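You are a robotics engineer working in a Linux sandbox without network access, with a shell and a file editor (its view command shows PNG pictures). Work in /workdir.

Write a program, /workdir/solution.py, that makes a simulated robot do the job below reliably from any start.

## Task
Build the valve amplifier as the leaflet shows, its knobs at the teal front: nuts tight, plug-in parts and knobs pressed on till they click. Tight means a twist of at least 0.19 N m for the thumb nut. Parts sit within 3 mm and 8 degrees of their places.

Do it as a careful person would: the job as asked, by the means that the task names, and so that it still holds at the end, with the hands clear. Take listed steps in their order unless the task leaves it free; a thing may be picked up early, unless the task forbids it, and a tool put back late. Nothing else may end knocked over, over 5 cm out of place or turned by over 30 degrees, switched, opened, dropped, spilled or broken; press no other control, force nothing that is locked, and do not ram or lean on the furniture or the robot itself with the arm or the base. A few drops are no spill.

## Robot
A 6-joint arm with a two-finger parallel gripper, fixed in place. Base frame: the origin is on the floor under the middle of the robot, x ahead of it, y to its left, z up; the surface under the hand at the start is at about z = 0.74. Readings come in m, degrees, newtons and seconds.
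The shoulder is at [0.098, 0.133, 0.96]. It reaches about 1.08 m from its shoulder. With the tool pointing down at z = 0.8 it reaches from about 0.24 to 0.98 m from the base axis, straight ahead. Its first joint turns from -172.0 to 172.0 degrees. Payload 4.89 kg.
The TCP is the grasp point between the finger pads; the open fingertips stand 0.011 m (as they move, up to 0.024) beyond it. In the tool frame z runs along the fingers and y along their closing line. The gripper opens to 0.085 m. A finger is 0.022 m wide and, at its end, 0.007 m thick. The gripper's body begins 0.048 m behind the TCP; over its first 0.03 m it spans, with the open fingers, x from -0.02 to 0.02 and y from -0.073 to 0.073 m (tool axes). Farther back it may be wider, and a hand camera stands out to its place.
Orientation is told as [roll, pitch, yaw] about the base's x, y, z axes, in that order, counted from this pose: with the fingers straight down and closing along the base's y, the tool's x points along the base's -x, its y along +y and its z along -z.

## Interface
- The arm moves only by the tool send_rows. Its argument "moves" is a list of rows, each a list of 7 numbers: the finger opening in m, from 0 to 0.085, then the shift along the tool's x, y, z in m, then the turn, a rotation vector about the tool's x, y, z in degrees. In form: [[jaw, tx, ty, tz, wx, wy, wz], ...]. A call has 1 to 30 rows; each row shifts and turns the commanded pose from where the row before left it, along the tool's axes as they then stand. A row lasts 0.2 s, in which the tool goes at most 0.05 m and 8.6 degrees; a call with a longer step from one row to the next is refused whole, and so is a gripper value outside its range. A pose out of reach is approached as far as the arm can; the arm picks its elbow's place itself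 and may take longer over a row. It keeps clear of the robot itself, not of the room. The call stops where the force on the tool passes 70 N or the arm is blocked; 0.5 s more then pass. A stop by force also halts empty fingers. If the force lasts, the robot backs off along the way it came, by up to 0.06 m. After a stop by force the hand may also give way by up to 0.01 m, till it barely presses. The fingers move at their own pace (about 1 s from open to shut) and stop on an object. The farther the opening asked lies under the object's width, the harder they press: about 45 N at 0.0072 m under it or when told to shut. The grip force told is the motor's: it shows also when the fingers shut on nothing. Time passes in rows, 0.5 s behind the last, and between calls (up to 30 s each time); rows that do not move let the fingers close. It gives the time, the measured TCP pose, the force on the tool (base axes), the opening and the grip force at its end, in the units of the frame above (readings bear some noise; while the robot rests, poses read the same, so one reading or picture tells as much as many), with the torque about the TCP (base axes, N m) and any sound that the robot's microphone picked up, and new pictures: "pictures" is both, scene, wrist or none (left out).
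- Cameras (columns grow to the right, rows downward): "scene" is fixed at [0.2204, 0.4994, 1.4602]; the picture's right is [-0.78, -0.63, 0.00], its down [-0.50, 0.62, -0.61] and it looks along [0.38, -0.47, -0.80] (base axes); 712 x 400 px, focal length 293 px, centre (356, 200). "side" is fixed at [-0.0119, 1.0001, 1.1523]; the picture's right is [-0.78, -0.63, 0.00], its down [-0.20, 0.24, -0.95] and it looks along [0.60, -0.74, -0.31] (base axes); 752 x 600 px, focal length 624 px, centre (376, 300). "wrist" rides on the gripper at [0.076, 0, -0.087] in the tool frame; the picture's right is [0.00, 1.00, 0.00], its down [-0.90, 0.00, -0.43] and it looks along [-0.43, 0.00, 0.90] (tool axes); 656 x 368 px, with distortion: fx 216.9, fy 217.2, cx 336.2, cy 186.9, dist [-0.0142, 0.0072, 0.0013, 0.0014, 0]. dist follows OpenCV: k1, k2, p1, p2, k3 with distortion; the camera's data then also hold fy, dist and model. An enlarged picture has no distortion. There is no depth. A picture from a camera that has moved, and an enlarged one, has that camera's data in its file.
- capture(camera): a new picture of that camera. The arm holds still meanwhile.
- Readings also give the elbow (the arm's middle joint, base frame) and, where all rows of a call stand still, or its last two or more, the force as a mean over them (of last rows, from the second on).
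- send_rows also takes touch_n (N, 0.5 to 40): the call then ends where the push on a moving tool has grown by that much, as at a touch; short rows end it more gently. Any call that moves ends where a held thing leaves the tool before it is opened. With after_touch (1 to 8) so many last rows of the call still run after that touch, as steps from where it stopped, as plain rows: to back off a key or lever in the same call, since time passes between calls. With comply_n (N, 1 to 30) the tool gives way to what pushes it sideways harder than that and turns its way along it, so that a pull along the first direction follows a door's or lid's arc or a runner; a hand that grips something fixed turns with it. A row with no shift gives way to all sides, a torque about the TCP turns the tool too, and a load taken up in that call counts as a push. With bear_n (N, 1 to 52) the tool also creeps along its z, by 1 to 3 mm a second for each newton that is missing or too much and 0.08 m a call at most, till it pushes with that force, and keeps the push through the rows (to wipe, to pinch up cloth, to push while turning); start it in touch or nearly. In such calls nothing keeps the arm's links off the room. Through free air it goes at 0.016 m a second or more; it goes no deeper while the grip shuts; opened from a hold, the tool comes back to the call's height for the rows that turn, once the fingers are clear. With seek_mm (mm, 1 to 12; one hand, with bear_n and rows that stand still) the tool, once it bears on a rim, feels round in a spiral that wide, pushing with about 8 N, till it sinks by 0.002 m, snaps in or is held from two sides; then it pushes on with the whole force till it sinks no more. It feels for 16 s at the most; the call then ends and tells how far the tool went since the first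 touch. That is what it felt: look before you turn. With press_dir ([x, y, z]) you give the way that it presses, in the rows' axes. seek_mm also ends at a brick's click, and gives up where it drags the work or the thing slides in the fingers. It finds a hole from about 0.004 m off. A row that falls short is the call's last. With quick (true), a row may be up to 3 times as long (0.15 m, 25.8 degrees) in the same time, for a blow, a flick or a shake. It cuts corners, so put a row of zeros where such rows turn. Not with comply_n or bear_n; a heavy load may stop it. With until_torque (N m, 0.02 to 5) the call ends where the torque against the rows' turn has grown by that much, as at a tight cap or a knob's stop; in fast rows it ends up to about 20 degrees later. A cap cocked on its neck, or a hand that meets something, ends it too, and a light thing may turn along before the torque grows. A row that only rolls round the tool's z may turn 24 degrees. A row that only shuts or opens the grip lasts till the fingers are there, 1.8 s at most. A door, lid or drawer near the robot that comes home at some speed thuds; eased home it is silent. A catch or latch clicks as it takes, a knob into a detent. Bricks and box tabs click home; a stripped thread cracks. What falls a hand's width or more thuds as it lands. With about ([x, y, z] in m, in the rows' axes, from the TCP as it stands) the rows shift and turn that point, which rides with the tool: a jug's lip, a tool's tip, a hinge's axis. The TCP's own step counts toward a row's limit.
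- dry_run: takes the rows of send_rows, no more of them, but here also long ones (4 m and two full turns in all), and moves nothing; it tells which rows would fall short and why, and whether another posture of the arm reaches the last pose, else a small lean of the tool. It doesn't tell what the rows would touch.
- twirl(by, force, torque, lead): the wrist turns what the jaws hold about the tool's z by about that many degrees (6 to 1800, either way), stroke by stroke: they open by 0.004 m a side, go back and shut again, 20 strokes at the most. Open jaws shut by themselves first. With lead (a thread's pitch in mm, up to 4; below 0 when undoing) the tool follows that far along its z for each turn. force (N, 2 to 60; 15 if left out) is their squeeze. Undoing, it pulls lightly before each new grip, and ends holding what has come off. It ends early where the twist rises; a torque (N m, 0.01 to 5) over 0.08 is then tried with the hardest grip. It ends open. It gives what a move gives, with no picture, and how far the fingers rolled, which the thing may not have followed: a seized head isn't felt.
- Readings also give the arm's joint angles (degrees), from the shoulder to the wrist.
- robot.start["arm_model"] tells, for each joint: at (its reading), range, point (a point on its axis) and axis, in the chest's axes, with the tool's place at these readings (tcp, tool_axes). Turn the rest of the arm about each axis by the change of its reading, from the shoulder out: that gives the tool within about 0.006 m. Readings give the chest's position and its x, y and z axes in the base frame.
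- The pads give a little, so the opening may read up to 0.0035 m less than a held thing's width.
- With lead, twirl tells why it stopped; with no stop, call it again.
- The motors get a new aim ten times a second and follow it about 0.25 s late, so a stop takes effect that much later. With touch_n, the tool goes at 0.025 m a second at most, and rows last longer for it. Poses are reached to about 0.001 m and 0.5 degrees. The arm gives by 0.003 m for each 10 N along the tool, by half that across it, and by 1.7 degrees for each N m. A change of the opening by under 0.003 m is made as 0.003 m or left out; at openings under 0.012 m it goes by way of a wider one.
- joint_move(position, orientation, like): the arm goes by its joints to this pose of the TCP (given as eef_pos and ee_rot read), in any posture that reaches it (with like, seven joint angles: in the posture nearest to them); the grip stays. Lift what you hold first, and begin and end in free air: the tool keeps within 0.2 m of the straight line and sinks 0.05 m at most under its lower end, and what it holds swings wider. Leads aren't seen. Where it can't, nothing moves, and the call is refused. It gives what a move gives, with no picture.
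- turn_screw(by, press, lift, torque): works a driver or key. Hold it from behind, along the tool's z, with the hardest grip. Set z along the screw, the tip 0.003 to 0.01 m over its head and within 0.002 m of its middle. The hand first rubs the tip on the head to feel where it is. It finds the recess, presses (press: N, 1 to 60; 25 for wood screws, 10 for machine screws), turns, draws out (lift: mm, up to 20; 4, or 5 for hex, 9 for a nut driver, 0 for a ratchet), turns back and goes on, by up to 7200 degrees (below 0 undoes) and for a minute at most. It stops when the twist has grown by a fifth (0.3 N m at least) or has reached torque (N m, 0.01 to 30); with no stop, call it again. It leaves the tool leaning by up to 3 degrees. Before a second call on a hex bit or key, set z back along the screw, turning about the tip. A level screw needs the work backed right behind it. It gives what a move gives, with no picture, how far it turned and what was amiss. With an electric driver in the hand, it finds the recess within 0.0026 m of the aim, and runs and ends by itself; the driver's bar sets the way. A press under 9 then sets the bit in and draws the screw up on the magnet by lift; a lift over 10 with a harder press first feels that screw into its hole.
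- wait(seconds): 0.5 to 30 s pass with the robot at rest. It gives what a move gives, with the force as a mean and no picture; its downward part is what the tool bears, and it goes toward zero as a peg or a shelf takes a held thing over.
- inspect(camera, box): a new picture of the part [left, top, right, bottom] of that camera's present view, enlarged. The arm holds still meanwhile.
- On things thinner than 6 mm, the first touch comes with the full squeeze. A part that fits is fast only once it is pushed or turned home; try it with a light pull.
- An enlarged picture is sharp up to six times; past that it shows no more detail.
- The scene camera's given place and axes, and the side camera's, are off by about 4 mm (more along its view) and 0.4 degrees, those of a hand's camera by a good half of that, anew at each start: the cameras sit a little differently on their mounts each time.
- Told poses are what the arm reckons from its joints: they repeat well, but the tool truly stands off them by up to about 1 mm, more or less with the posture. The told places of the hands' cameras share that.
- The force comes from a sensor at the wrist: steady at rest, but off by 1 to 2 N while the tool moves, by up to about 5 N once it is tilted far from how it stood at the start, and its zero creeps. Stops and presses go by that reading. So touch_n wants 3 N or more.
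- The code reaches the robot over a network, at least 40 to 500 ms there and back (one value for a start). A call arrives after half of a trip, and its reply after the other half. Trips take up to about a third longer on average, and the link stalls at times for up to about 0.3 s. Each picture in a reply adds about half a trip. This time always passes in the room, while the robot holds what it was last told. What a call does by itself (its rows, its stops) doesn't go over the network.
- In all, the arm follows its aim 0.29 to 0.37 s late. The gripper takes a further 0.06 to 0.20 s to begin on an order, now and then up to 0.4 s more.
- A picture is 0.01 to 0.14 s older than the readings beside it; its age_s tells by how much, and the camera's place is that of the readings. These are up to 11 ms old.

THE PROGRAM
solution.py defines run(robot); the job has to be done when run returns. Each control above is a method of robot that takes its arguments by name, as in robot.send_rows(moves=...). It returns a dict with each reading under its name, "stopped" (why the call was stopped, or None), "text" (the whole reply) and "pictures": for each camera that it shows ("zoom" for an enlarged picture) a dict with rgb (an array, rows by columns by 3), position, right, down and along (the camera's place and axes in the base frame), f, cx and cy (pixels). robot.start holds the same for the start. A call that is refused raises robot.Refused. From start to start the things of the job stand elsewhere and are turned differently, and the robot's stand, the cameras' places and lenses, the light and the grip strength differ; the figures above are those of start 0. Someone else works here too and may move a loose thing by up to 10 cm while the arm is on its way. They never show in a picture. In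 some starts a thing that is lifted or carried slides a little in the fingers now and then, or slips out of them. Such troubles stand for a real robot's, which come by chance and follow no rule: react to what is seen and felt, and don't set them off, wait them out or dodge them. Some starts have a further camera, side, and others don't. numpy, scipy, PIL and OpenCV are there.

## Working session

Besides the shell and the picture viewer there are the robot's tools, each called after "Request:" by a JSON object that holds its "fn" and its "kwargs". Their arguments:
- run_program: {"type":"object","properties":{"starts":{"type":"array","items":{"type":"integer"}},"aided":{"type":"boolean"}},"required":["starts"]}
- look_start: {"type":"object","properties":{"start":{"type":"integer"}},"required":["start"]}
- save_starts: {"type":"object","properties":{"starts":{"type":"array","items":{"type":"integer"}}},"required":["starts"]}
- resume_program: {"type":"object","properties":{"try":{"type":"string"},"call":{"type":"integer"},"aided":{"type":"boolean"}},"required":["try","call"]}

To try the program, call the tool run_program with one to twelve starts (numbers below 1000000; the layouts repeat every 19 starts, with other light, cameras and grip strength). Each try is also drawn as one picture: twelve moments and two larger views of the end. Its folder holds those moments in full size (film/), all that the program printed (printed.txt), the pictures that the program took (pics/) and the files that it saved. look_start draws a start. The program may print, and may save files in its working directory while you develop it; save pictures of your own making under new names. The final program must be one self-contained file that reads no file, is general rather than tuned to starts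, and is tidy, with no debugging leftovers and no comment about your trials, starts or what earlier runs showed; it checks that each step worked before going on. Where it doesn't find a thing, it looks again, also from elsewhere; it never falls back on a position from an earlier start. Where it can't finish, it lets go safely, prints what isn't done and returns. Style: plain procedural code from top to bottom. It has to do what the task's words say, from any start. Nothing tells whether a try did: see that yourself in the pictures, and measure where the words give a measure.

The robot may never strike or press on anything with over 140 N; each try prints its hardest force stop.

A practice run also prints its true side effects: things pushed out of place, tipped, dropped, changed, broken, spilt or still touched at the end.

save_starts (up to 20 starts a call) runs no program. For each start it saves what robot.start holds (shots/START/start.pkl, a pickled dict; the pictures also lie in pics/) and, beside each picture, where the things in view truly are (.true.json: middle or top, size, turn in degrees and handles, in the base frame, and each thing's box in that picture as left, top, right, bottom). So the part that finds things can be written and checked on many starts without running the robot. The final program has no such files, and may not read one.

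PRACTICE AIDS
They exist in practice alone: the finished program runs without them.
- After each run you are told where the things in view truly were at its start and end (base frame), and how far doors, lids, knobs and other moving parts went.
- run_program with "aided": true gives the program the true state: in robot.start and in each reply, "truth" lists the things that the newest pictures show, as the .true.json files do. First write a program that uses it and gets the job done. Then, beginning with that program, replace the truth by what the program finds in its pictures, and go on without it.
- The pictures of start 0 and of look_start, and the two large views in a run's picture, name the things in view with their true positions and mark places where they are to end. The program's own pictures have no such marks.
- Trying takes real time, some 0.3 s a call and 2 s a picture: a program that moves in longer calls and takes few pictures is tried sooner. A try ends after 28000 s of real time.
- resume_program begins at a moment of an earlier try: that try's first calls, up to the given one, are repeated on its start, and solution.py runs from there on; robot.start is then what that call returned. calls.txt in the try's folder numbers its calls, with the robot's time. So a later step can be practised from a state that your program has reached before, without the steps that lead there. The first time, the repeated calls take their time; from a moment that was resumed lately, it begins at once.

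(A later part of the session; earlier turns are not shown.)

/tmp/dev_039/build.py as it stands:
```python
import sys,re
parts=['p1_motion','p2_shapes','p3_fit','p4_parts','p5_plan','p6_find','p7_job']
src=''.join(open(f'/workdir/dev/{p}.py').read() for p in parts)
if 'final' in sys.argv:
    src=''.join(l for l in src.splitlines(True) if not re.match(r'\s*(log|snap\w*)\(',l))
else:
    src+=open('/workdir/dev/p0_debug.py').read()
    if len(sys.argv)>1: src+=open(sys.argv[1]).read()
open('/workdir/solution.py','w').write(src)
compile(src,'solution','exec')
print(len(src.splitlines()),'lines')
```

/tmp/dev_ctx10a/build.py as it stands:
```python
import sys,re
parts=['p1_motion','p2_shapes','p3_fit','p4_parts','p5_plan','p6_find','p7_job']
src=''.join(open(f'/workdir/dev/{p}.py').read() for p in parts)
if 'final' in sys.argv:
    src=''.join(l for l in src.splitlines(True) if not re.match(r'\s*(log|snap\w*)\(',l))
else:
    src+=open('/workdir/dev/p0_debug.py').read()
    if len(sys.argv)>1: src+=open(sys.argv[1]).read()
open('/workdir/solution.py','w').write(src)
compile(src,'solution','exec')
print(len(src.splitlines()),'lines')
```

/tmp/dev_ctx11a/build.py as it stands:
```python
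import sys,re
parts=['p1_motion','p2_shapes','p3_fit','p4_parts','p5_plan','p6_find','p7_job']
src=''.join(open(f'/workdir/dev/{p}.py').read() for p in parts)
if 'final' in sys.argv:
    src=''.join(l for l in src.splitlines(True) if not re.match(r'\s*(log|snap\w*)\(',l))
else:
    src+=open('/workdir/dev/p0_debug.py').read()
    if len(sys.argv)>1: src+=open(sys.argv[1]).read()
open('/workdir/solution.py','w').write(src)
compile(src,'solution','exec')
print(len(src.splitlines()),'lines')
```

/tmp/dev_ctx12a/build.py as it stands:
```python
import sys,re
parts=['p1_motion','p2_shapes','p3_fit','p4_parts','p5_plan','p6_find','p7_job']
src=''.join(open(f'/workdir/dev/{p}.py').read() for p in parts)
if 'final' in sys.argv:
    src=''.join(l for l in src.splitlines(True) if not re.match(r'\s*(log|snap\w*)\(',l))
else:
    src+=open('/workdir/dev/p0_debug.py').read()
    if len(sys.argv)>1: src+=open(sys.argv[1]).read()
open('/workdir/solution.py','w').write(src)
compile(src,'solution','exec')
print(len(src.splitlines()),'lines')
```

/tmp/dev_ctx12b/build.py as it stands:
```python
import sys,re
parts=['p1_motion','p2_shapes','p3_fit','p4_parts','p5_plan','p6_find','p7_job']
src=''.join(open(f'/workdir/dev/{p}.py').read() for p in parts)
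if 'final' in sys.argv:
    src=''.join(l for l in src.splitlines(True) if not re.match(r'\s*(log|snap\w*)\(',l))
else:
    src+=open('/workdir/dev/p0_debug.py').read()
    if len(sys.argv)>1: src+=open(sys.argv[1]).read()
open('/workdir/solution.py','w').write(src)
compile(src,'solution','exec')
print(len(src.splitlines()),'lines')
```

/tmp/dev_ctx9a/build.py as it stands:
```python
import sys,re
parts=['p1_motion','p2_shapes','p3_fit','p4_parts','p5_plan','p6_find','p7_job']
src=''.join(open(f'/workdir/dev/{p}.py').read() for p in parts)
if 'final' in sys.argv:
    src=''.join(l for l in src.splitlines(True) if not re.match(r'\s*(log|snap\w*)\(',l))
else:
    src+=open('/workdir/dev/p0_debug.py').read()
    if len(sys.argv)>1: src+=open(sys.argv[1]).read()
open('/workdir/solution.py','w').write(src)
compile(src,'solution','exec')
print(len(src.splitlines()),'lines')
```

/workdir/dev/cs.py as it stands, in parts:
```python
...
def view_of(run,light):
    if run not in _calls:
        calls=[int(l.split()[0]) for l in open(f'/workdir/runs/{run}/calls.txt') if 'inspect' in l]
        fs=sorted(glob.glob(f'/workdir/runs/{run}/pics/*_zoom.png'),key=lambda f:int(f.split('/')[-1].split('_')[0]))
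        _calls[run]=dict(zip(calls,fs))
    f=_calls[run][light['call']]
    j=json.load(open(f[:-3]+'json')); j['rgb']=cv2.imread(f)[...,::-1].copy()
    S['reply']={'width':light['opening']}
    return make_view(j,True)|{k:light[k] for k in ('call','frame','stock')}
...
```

View /tmp/m.png

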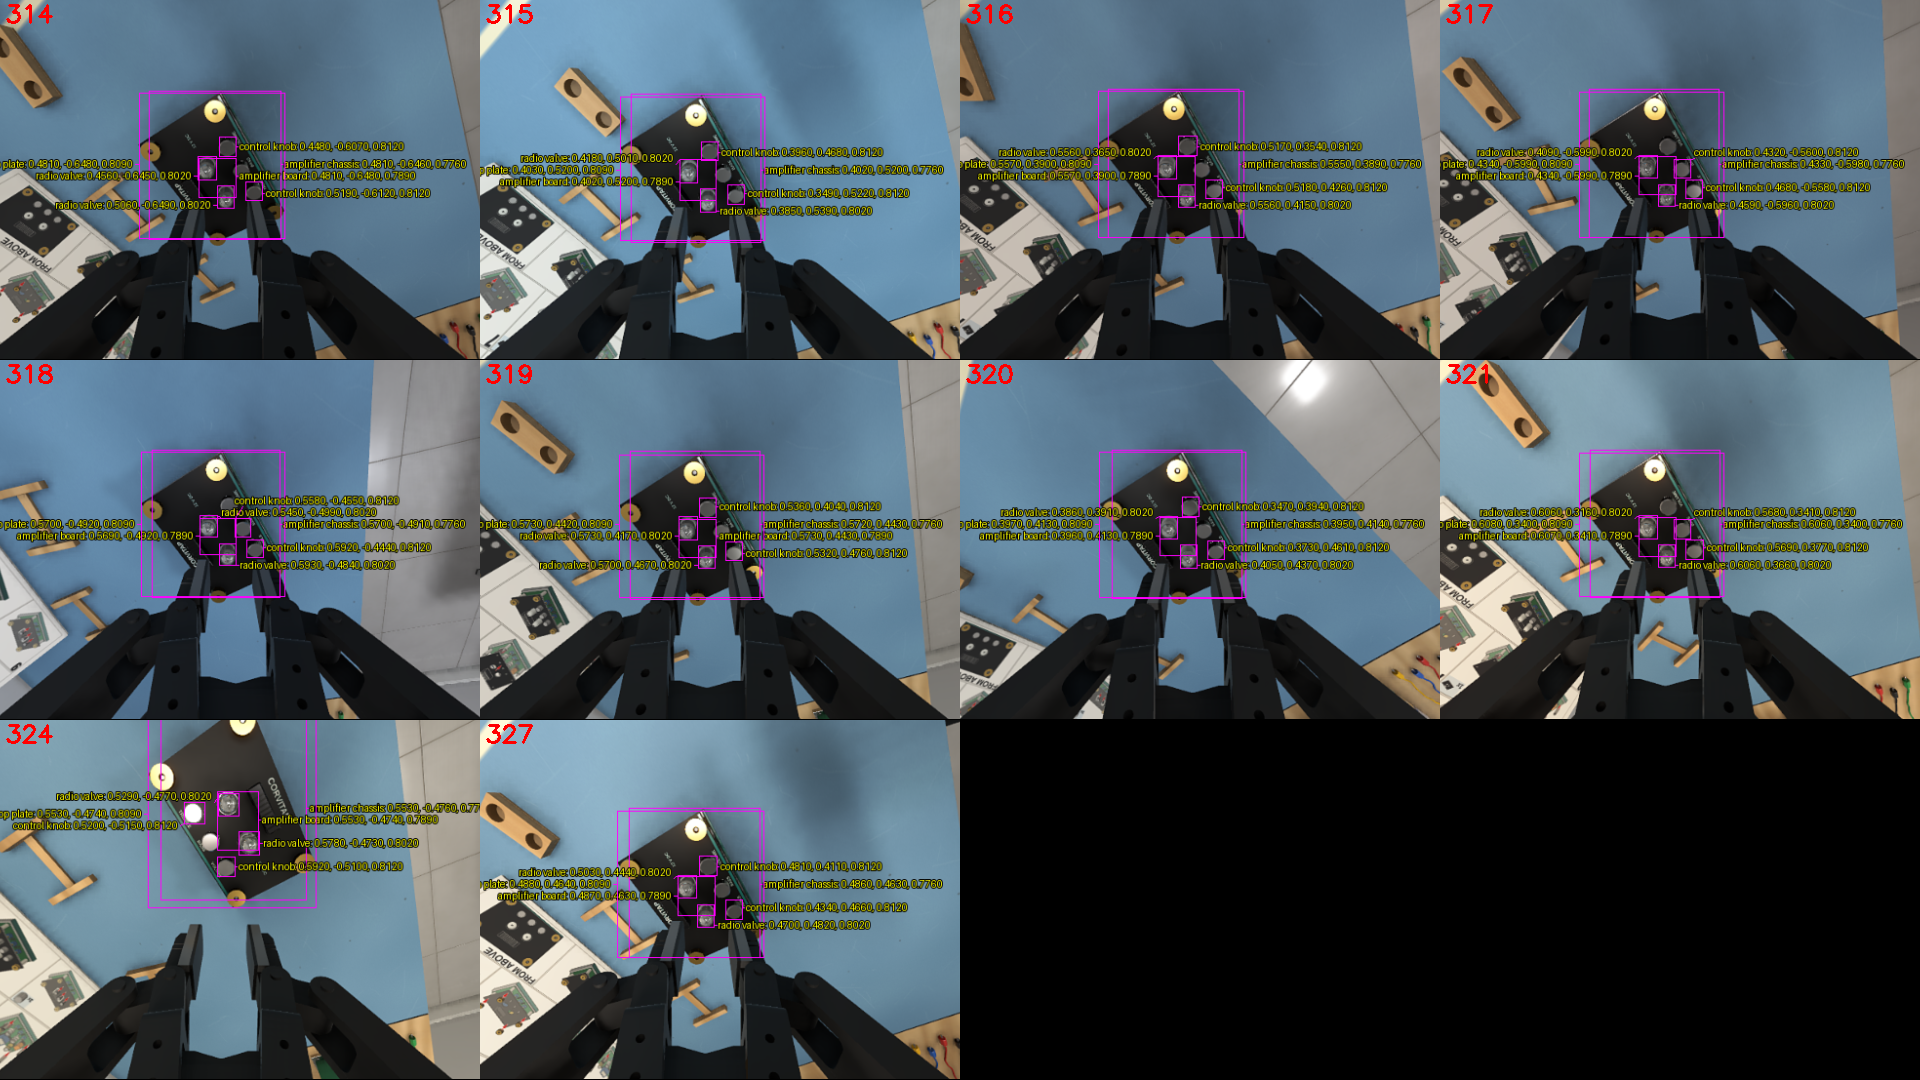

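View /tmp/m2.png

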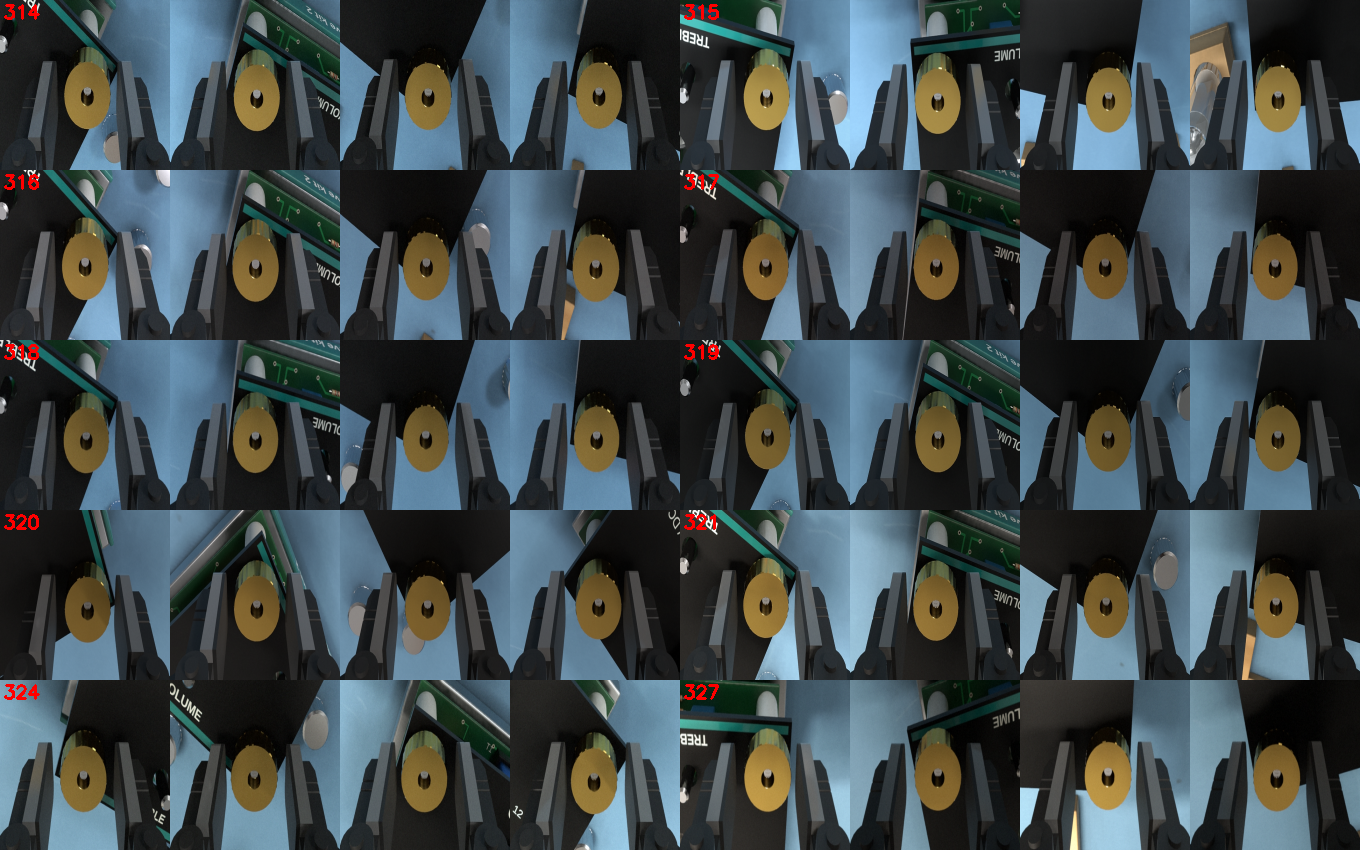

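```bash
cd /workdir; cat > /tmp/meas.py <<'EOF'
import numpy as np
# chassis, board, plate (x y yaw); 4 sleeves; transformer, relay, regulator (x y yaw); 2 caps; 2 valves; 2 knobs
D={314:"481 -646 176 481 -648 176 481 -648 176 403 -594 565 -606 397 -690 558 -702 478 -685 176 546 -644 176 416 -634 -4 528 -685 428 -677 506 -649 456 -645 448 -607 519 -612",
315:"402 520 -49 402 520 -49 403 520 -49 492 490 419 428 313 550 386 613 430 545 -49 353 564 -49 438 465 131 460 504 395 580 385 539 418 501 396 468 349 522",
316:"555 389 -91 557 390 -90 557 390 -91 508 308 605 308 510 470 606 470 594 390 -91 548 455 -91 547 325 90 589 340 590 440 556 415 556 365 517 354 518 426",
317:"433 -598 -177 434 -599 -177 434 -599 -177 350 -555 511 -546 517 -642 355 -651 436 -636 -177 498 -586 -177 369 -594 -177 386 -635 486 -629 459 -596 409 -599 468 -558 432 -560",
318:"570 -491 -163 569 -492 -163 570 -492 -163 633 -423 479 -470 661 -515 507 -562 580 -528 -163 629 -464 -163 505 -503 17 531 -538 627 -509 593 -484 545 -499 558 -455 592 -444",
319:"572 443 -86 573 443 -87 573 442 -87 520 520 627 366 616 526 530 358 610 445 -87 560 507 -87 568 377 93 609 395 603 494 570 467 573 417 536 404 532 476",
320:"395 414 -111 396 413 -112 397 413 -111 470 472 322 356 381 506 412 321 431 400 -112 412 477 -111 364 356 68 409 355 446 448 405 437 386 391 347 394 373 461",
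321:"606 340 -90 607 341 -91 608 340 -91 656 420 560 422 655 258 559 260 644 340 -91 599 406 -90 597 276 89 641 390 640 290 606 366 606 316 568 341 569 377",
324:"553 -476 4 553 -474 4 553 -474 4 631 -421 637 -517 469 -432 475 -528 551 -437 4 489 -487 4 619 -479 4 601 -438 501 -444 529 -477 578 -473 520 -515 592 -510",
327:"486 463 -50 487 463 -50 488 464 -50 503 372 471 556 398 495 576 433 515 487 -50 438 507 -50 522 408 130 545 447 480 523 470 482 503 444 481 411 434 466"}
P={'sleeve':[(-81,-48),(81,-48),(-81,48),(81,48)],'tr':[(0,37)],'re':[(-65,-9)],'rg':[(65,-9)],'cap':[(-50,33),(50,33)],'valve':[(-25,-1),(25,-1)],'knob':[(-36,-39),(0,-39),(36,-39)]}
for s,t in D.items():
    v=list(map(float,t.split())); ch,b,p=v[:3],v[3:6],v[6:9]; v=v[9:]
    loc=lambda q,f:np.array([[np.cos(a:=np.radians(f[2])),np.sin(a)],[-np.sin(a),np.cos(a)]])@(np.array(q[:2])-f[:2])
    e=[];ang=[abs(b[2]-ch[2]),abs(p[2]-ch[2])]
    for k,n,w in (('sleeve',4,2),('tr',1,3),('re',1,3),('rg',1,3),('cap',2,2),('valve',2,2),('knob',2,2)):
        for _ in range(n):
            q,v=v[:w],v[w:]; e.append(min(np.linalg.norm(loc(q,b)-c) for c in P[k]))
            if w==3: m=180 if k=='rg' else 360; ang.append(abs((q[2]-b[2]+m/2)%m-m/2))
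    print(s,'board',np.linalg.norm(loc(b,ch)).round(1),'plate',np.linalg.norm(loc(p,ch)).round(1),'small parts max',round(max(e),1),'turn max',max(ang))
EOF
python3 /tmp/meas.py; python3 - <<'EOF'
import cv2,numpy as np,glob
ims=[]
for r in sorted(glob.glob('/workdir/runs/040_start*')):
    f=sorted(glob.glob(r+'/pics/*_zoom.png'),key=lambda f:int(f.split('/')[-1].split('_')[0]))[-2]
    im=cv2.imread(f); k=380/max(im.shape[:2]); im=cv2.resize(im,None,fx=k,fy=k,interpolation=cv2.INTER_AREA)
    o=np.zeros((300,380,3),np.uint8); h=min(300,im.shape[0]); o[:h,:im.shape[1]]=np.clip(im[:h]*1.4,0,255); cv2.putText(o,r[-3:],(4,20),0,0.7,(0,0,255),2); ims.append(o)
cv2.imwrite('/tmp/m.png',np.vstack([np.hstack(ims[:5]),np.hstack(ims[5:])]))
EOF
```

```text
314 board 2.0 plate 2.0 small parts max 0.9 turn max 0.0
315 board 0.0 plate 1.0 small parts max 1.1 turn max 0.0
316 board 2.2 plate 2.2 small parts max 1.4 turn max 1.0
317 board 1.4 plate 1.4 small parts max 1.6 turn max 0.0
318 board 1.4 plate 1.0 small parts max 1.5 turn max 0.0
319 board 1.0 plate 1.4 small parts max 2.3 turn max 1.0
320 board 1.4 plate 2.2 small parts max 2.1 turn max 1.0
321 board 1.4 plate 2.0 small parts max 1.8 turn max 1.0
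324 board 2.0 plate 2.0 small parts max 0.9 turn max 0.0
327 board 1.0 plate 2.2 small parts max 2.0 turn max 0.0
```

View /tmp/m.png

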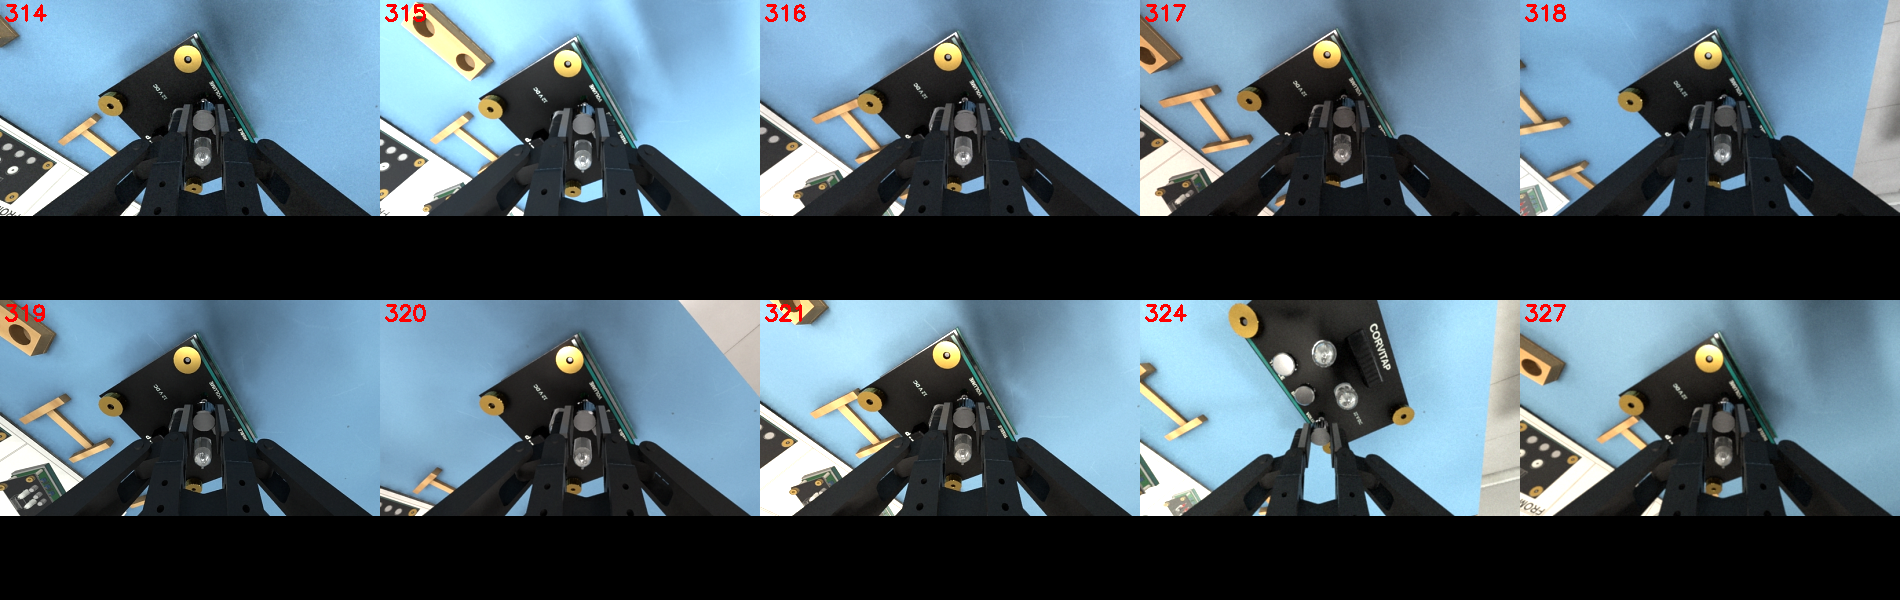

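```bash
cd /workdir; python3 - <<'EOF'
import cv2,numpy as np,glob
ims=[]
for r in sorted(glob.glob('/workdir/runs/040_start*')):
    f=cv2.imread(r+'/film.png')[620:980,740:1220]
    c=f[70:195,165:290] if r.endswith('324') else f[110:235,175:300]
    im=np.clip(cv2.resize(c,(375,375),interpolation=cv2.INTER_CUBIC)*1.5,0,255).astype(np.uint8); cv2.putText(im,r[-3:],(4,22),0,0.8,(0,0,255),2); ims.append(im)
cv2.imwrite('/tmp/m.png',np.vstack([np.hstack(ims[:5]),np.hstack(ims[5:])]))
EOF
```

```text
(no output)
```

View /tmp/m.png

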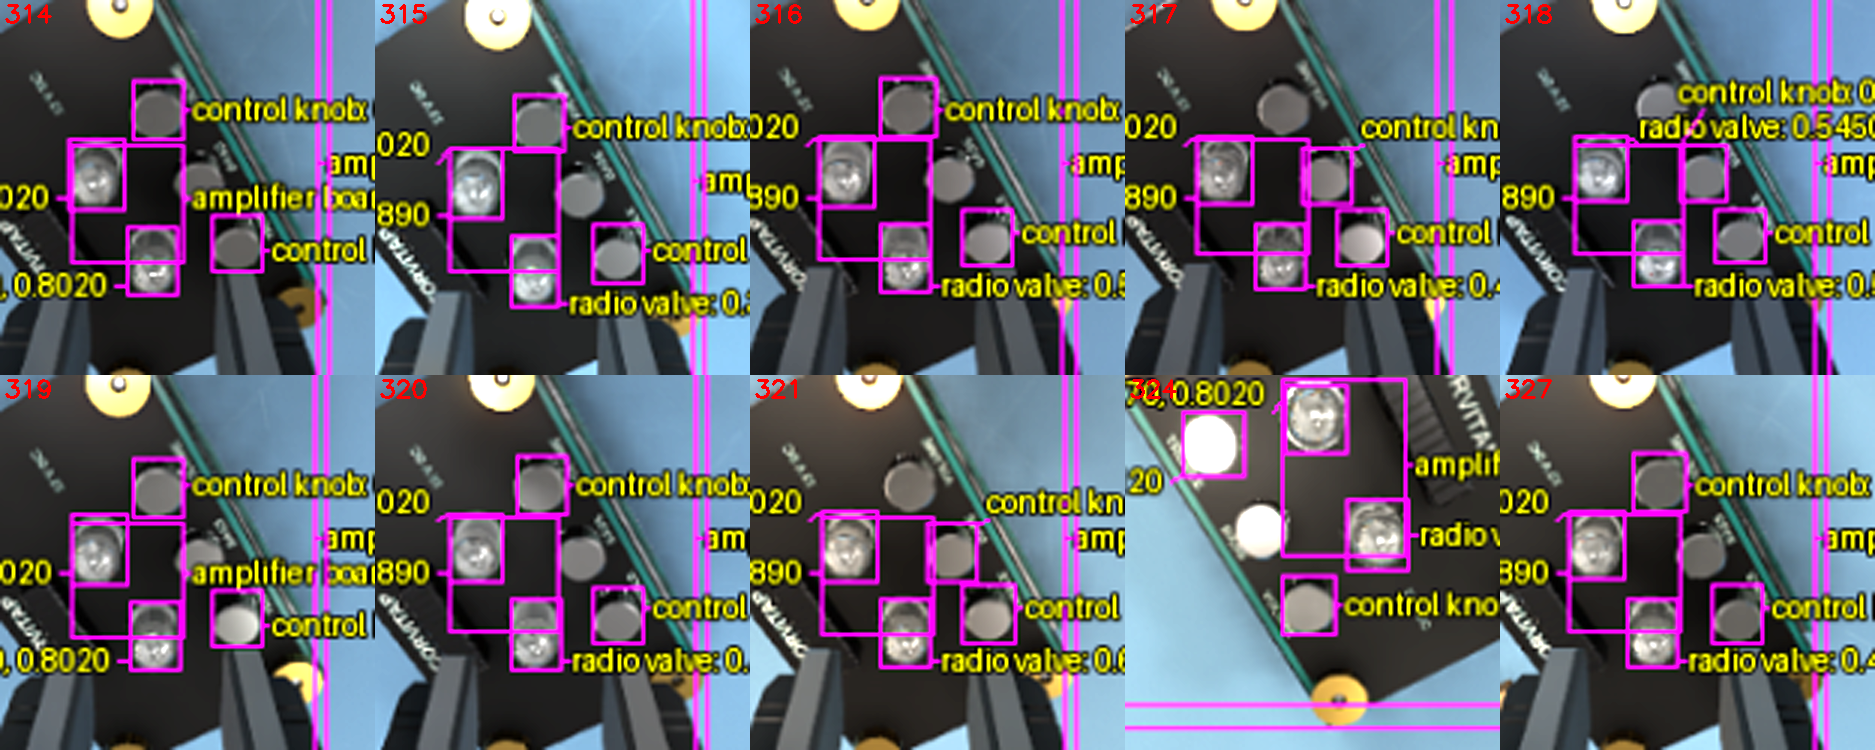

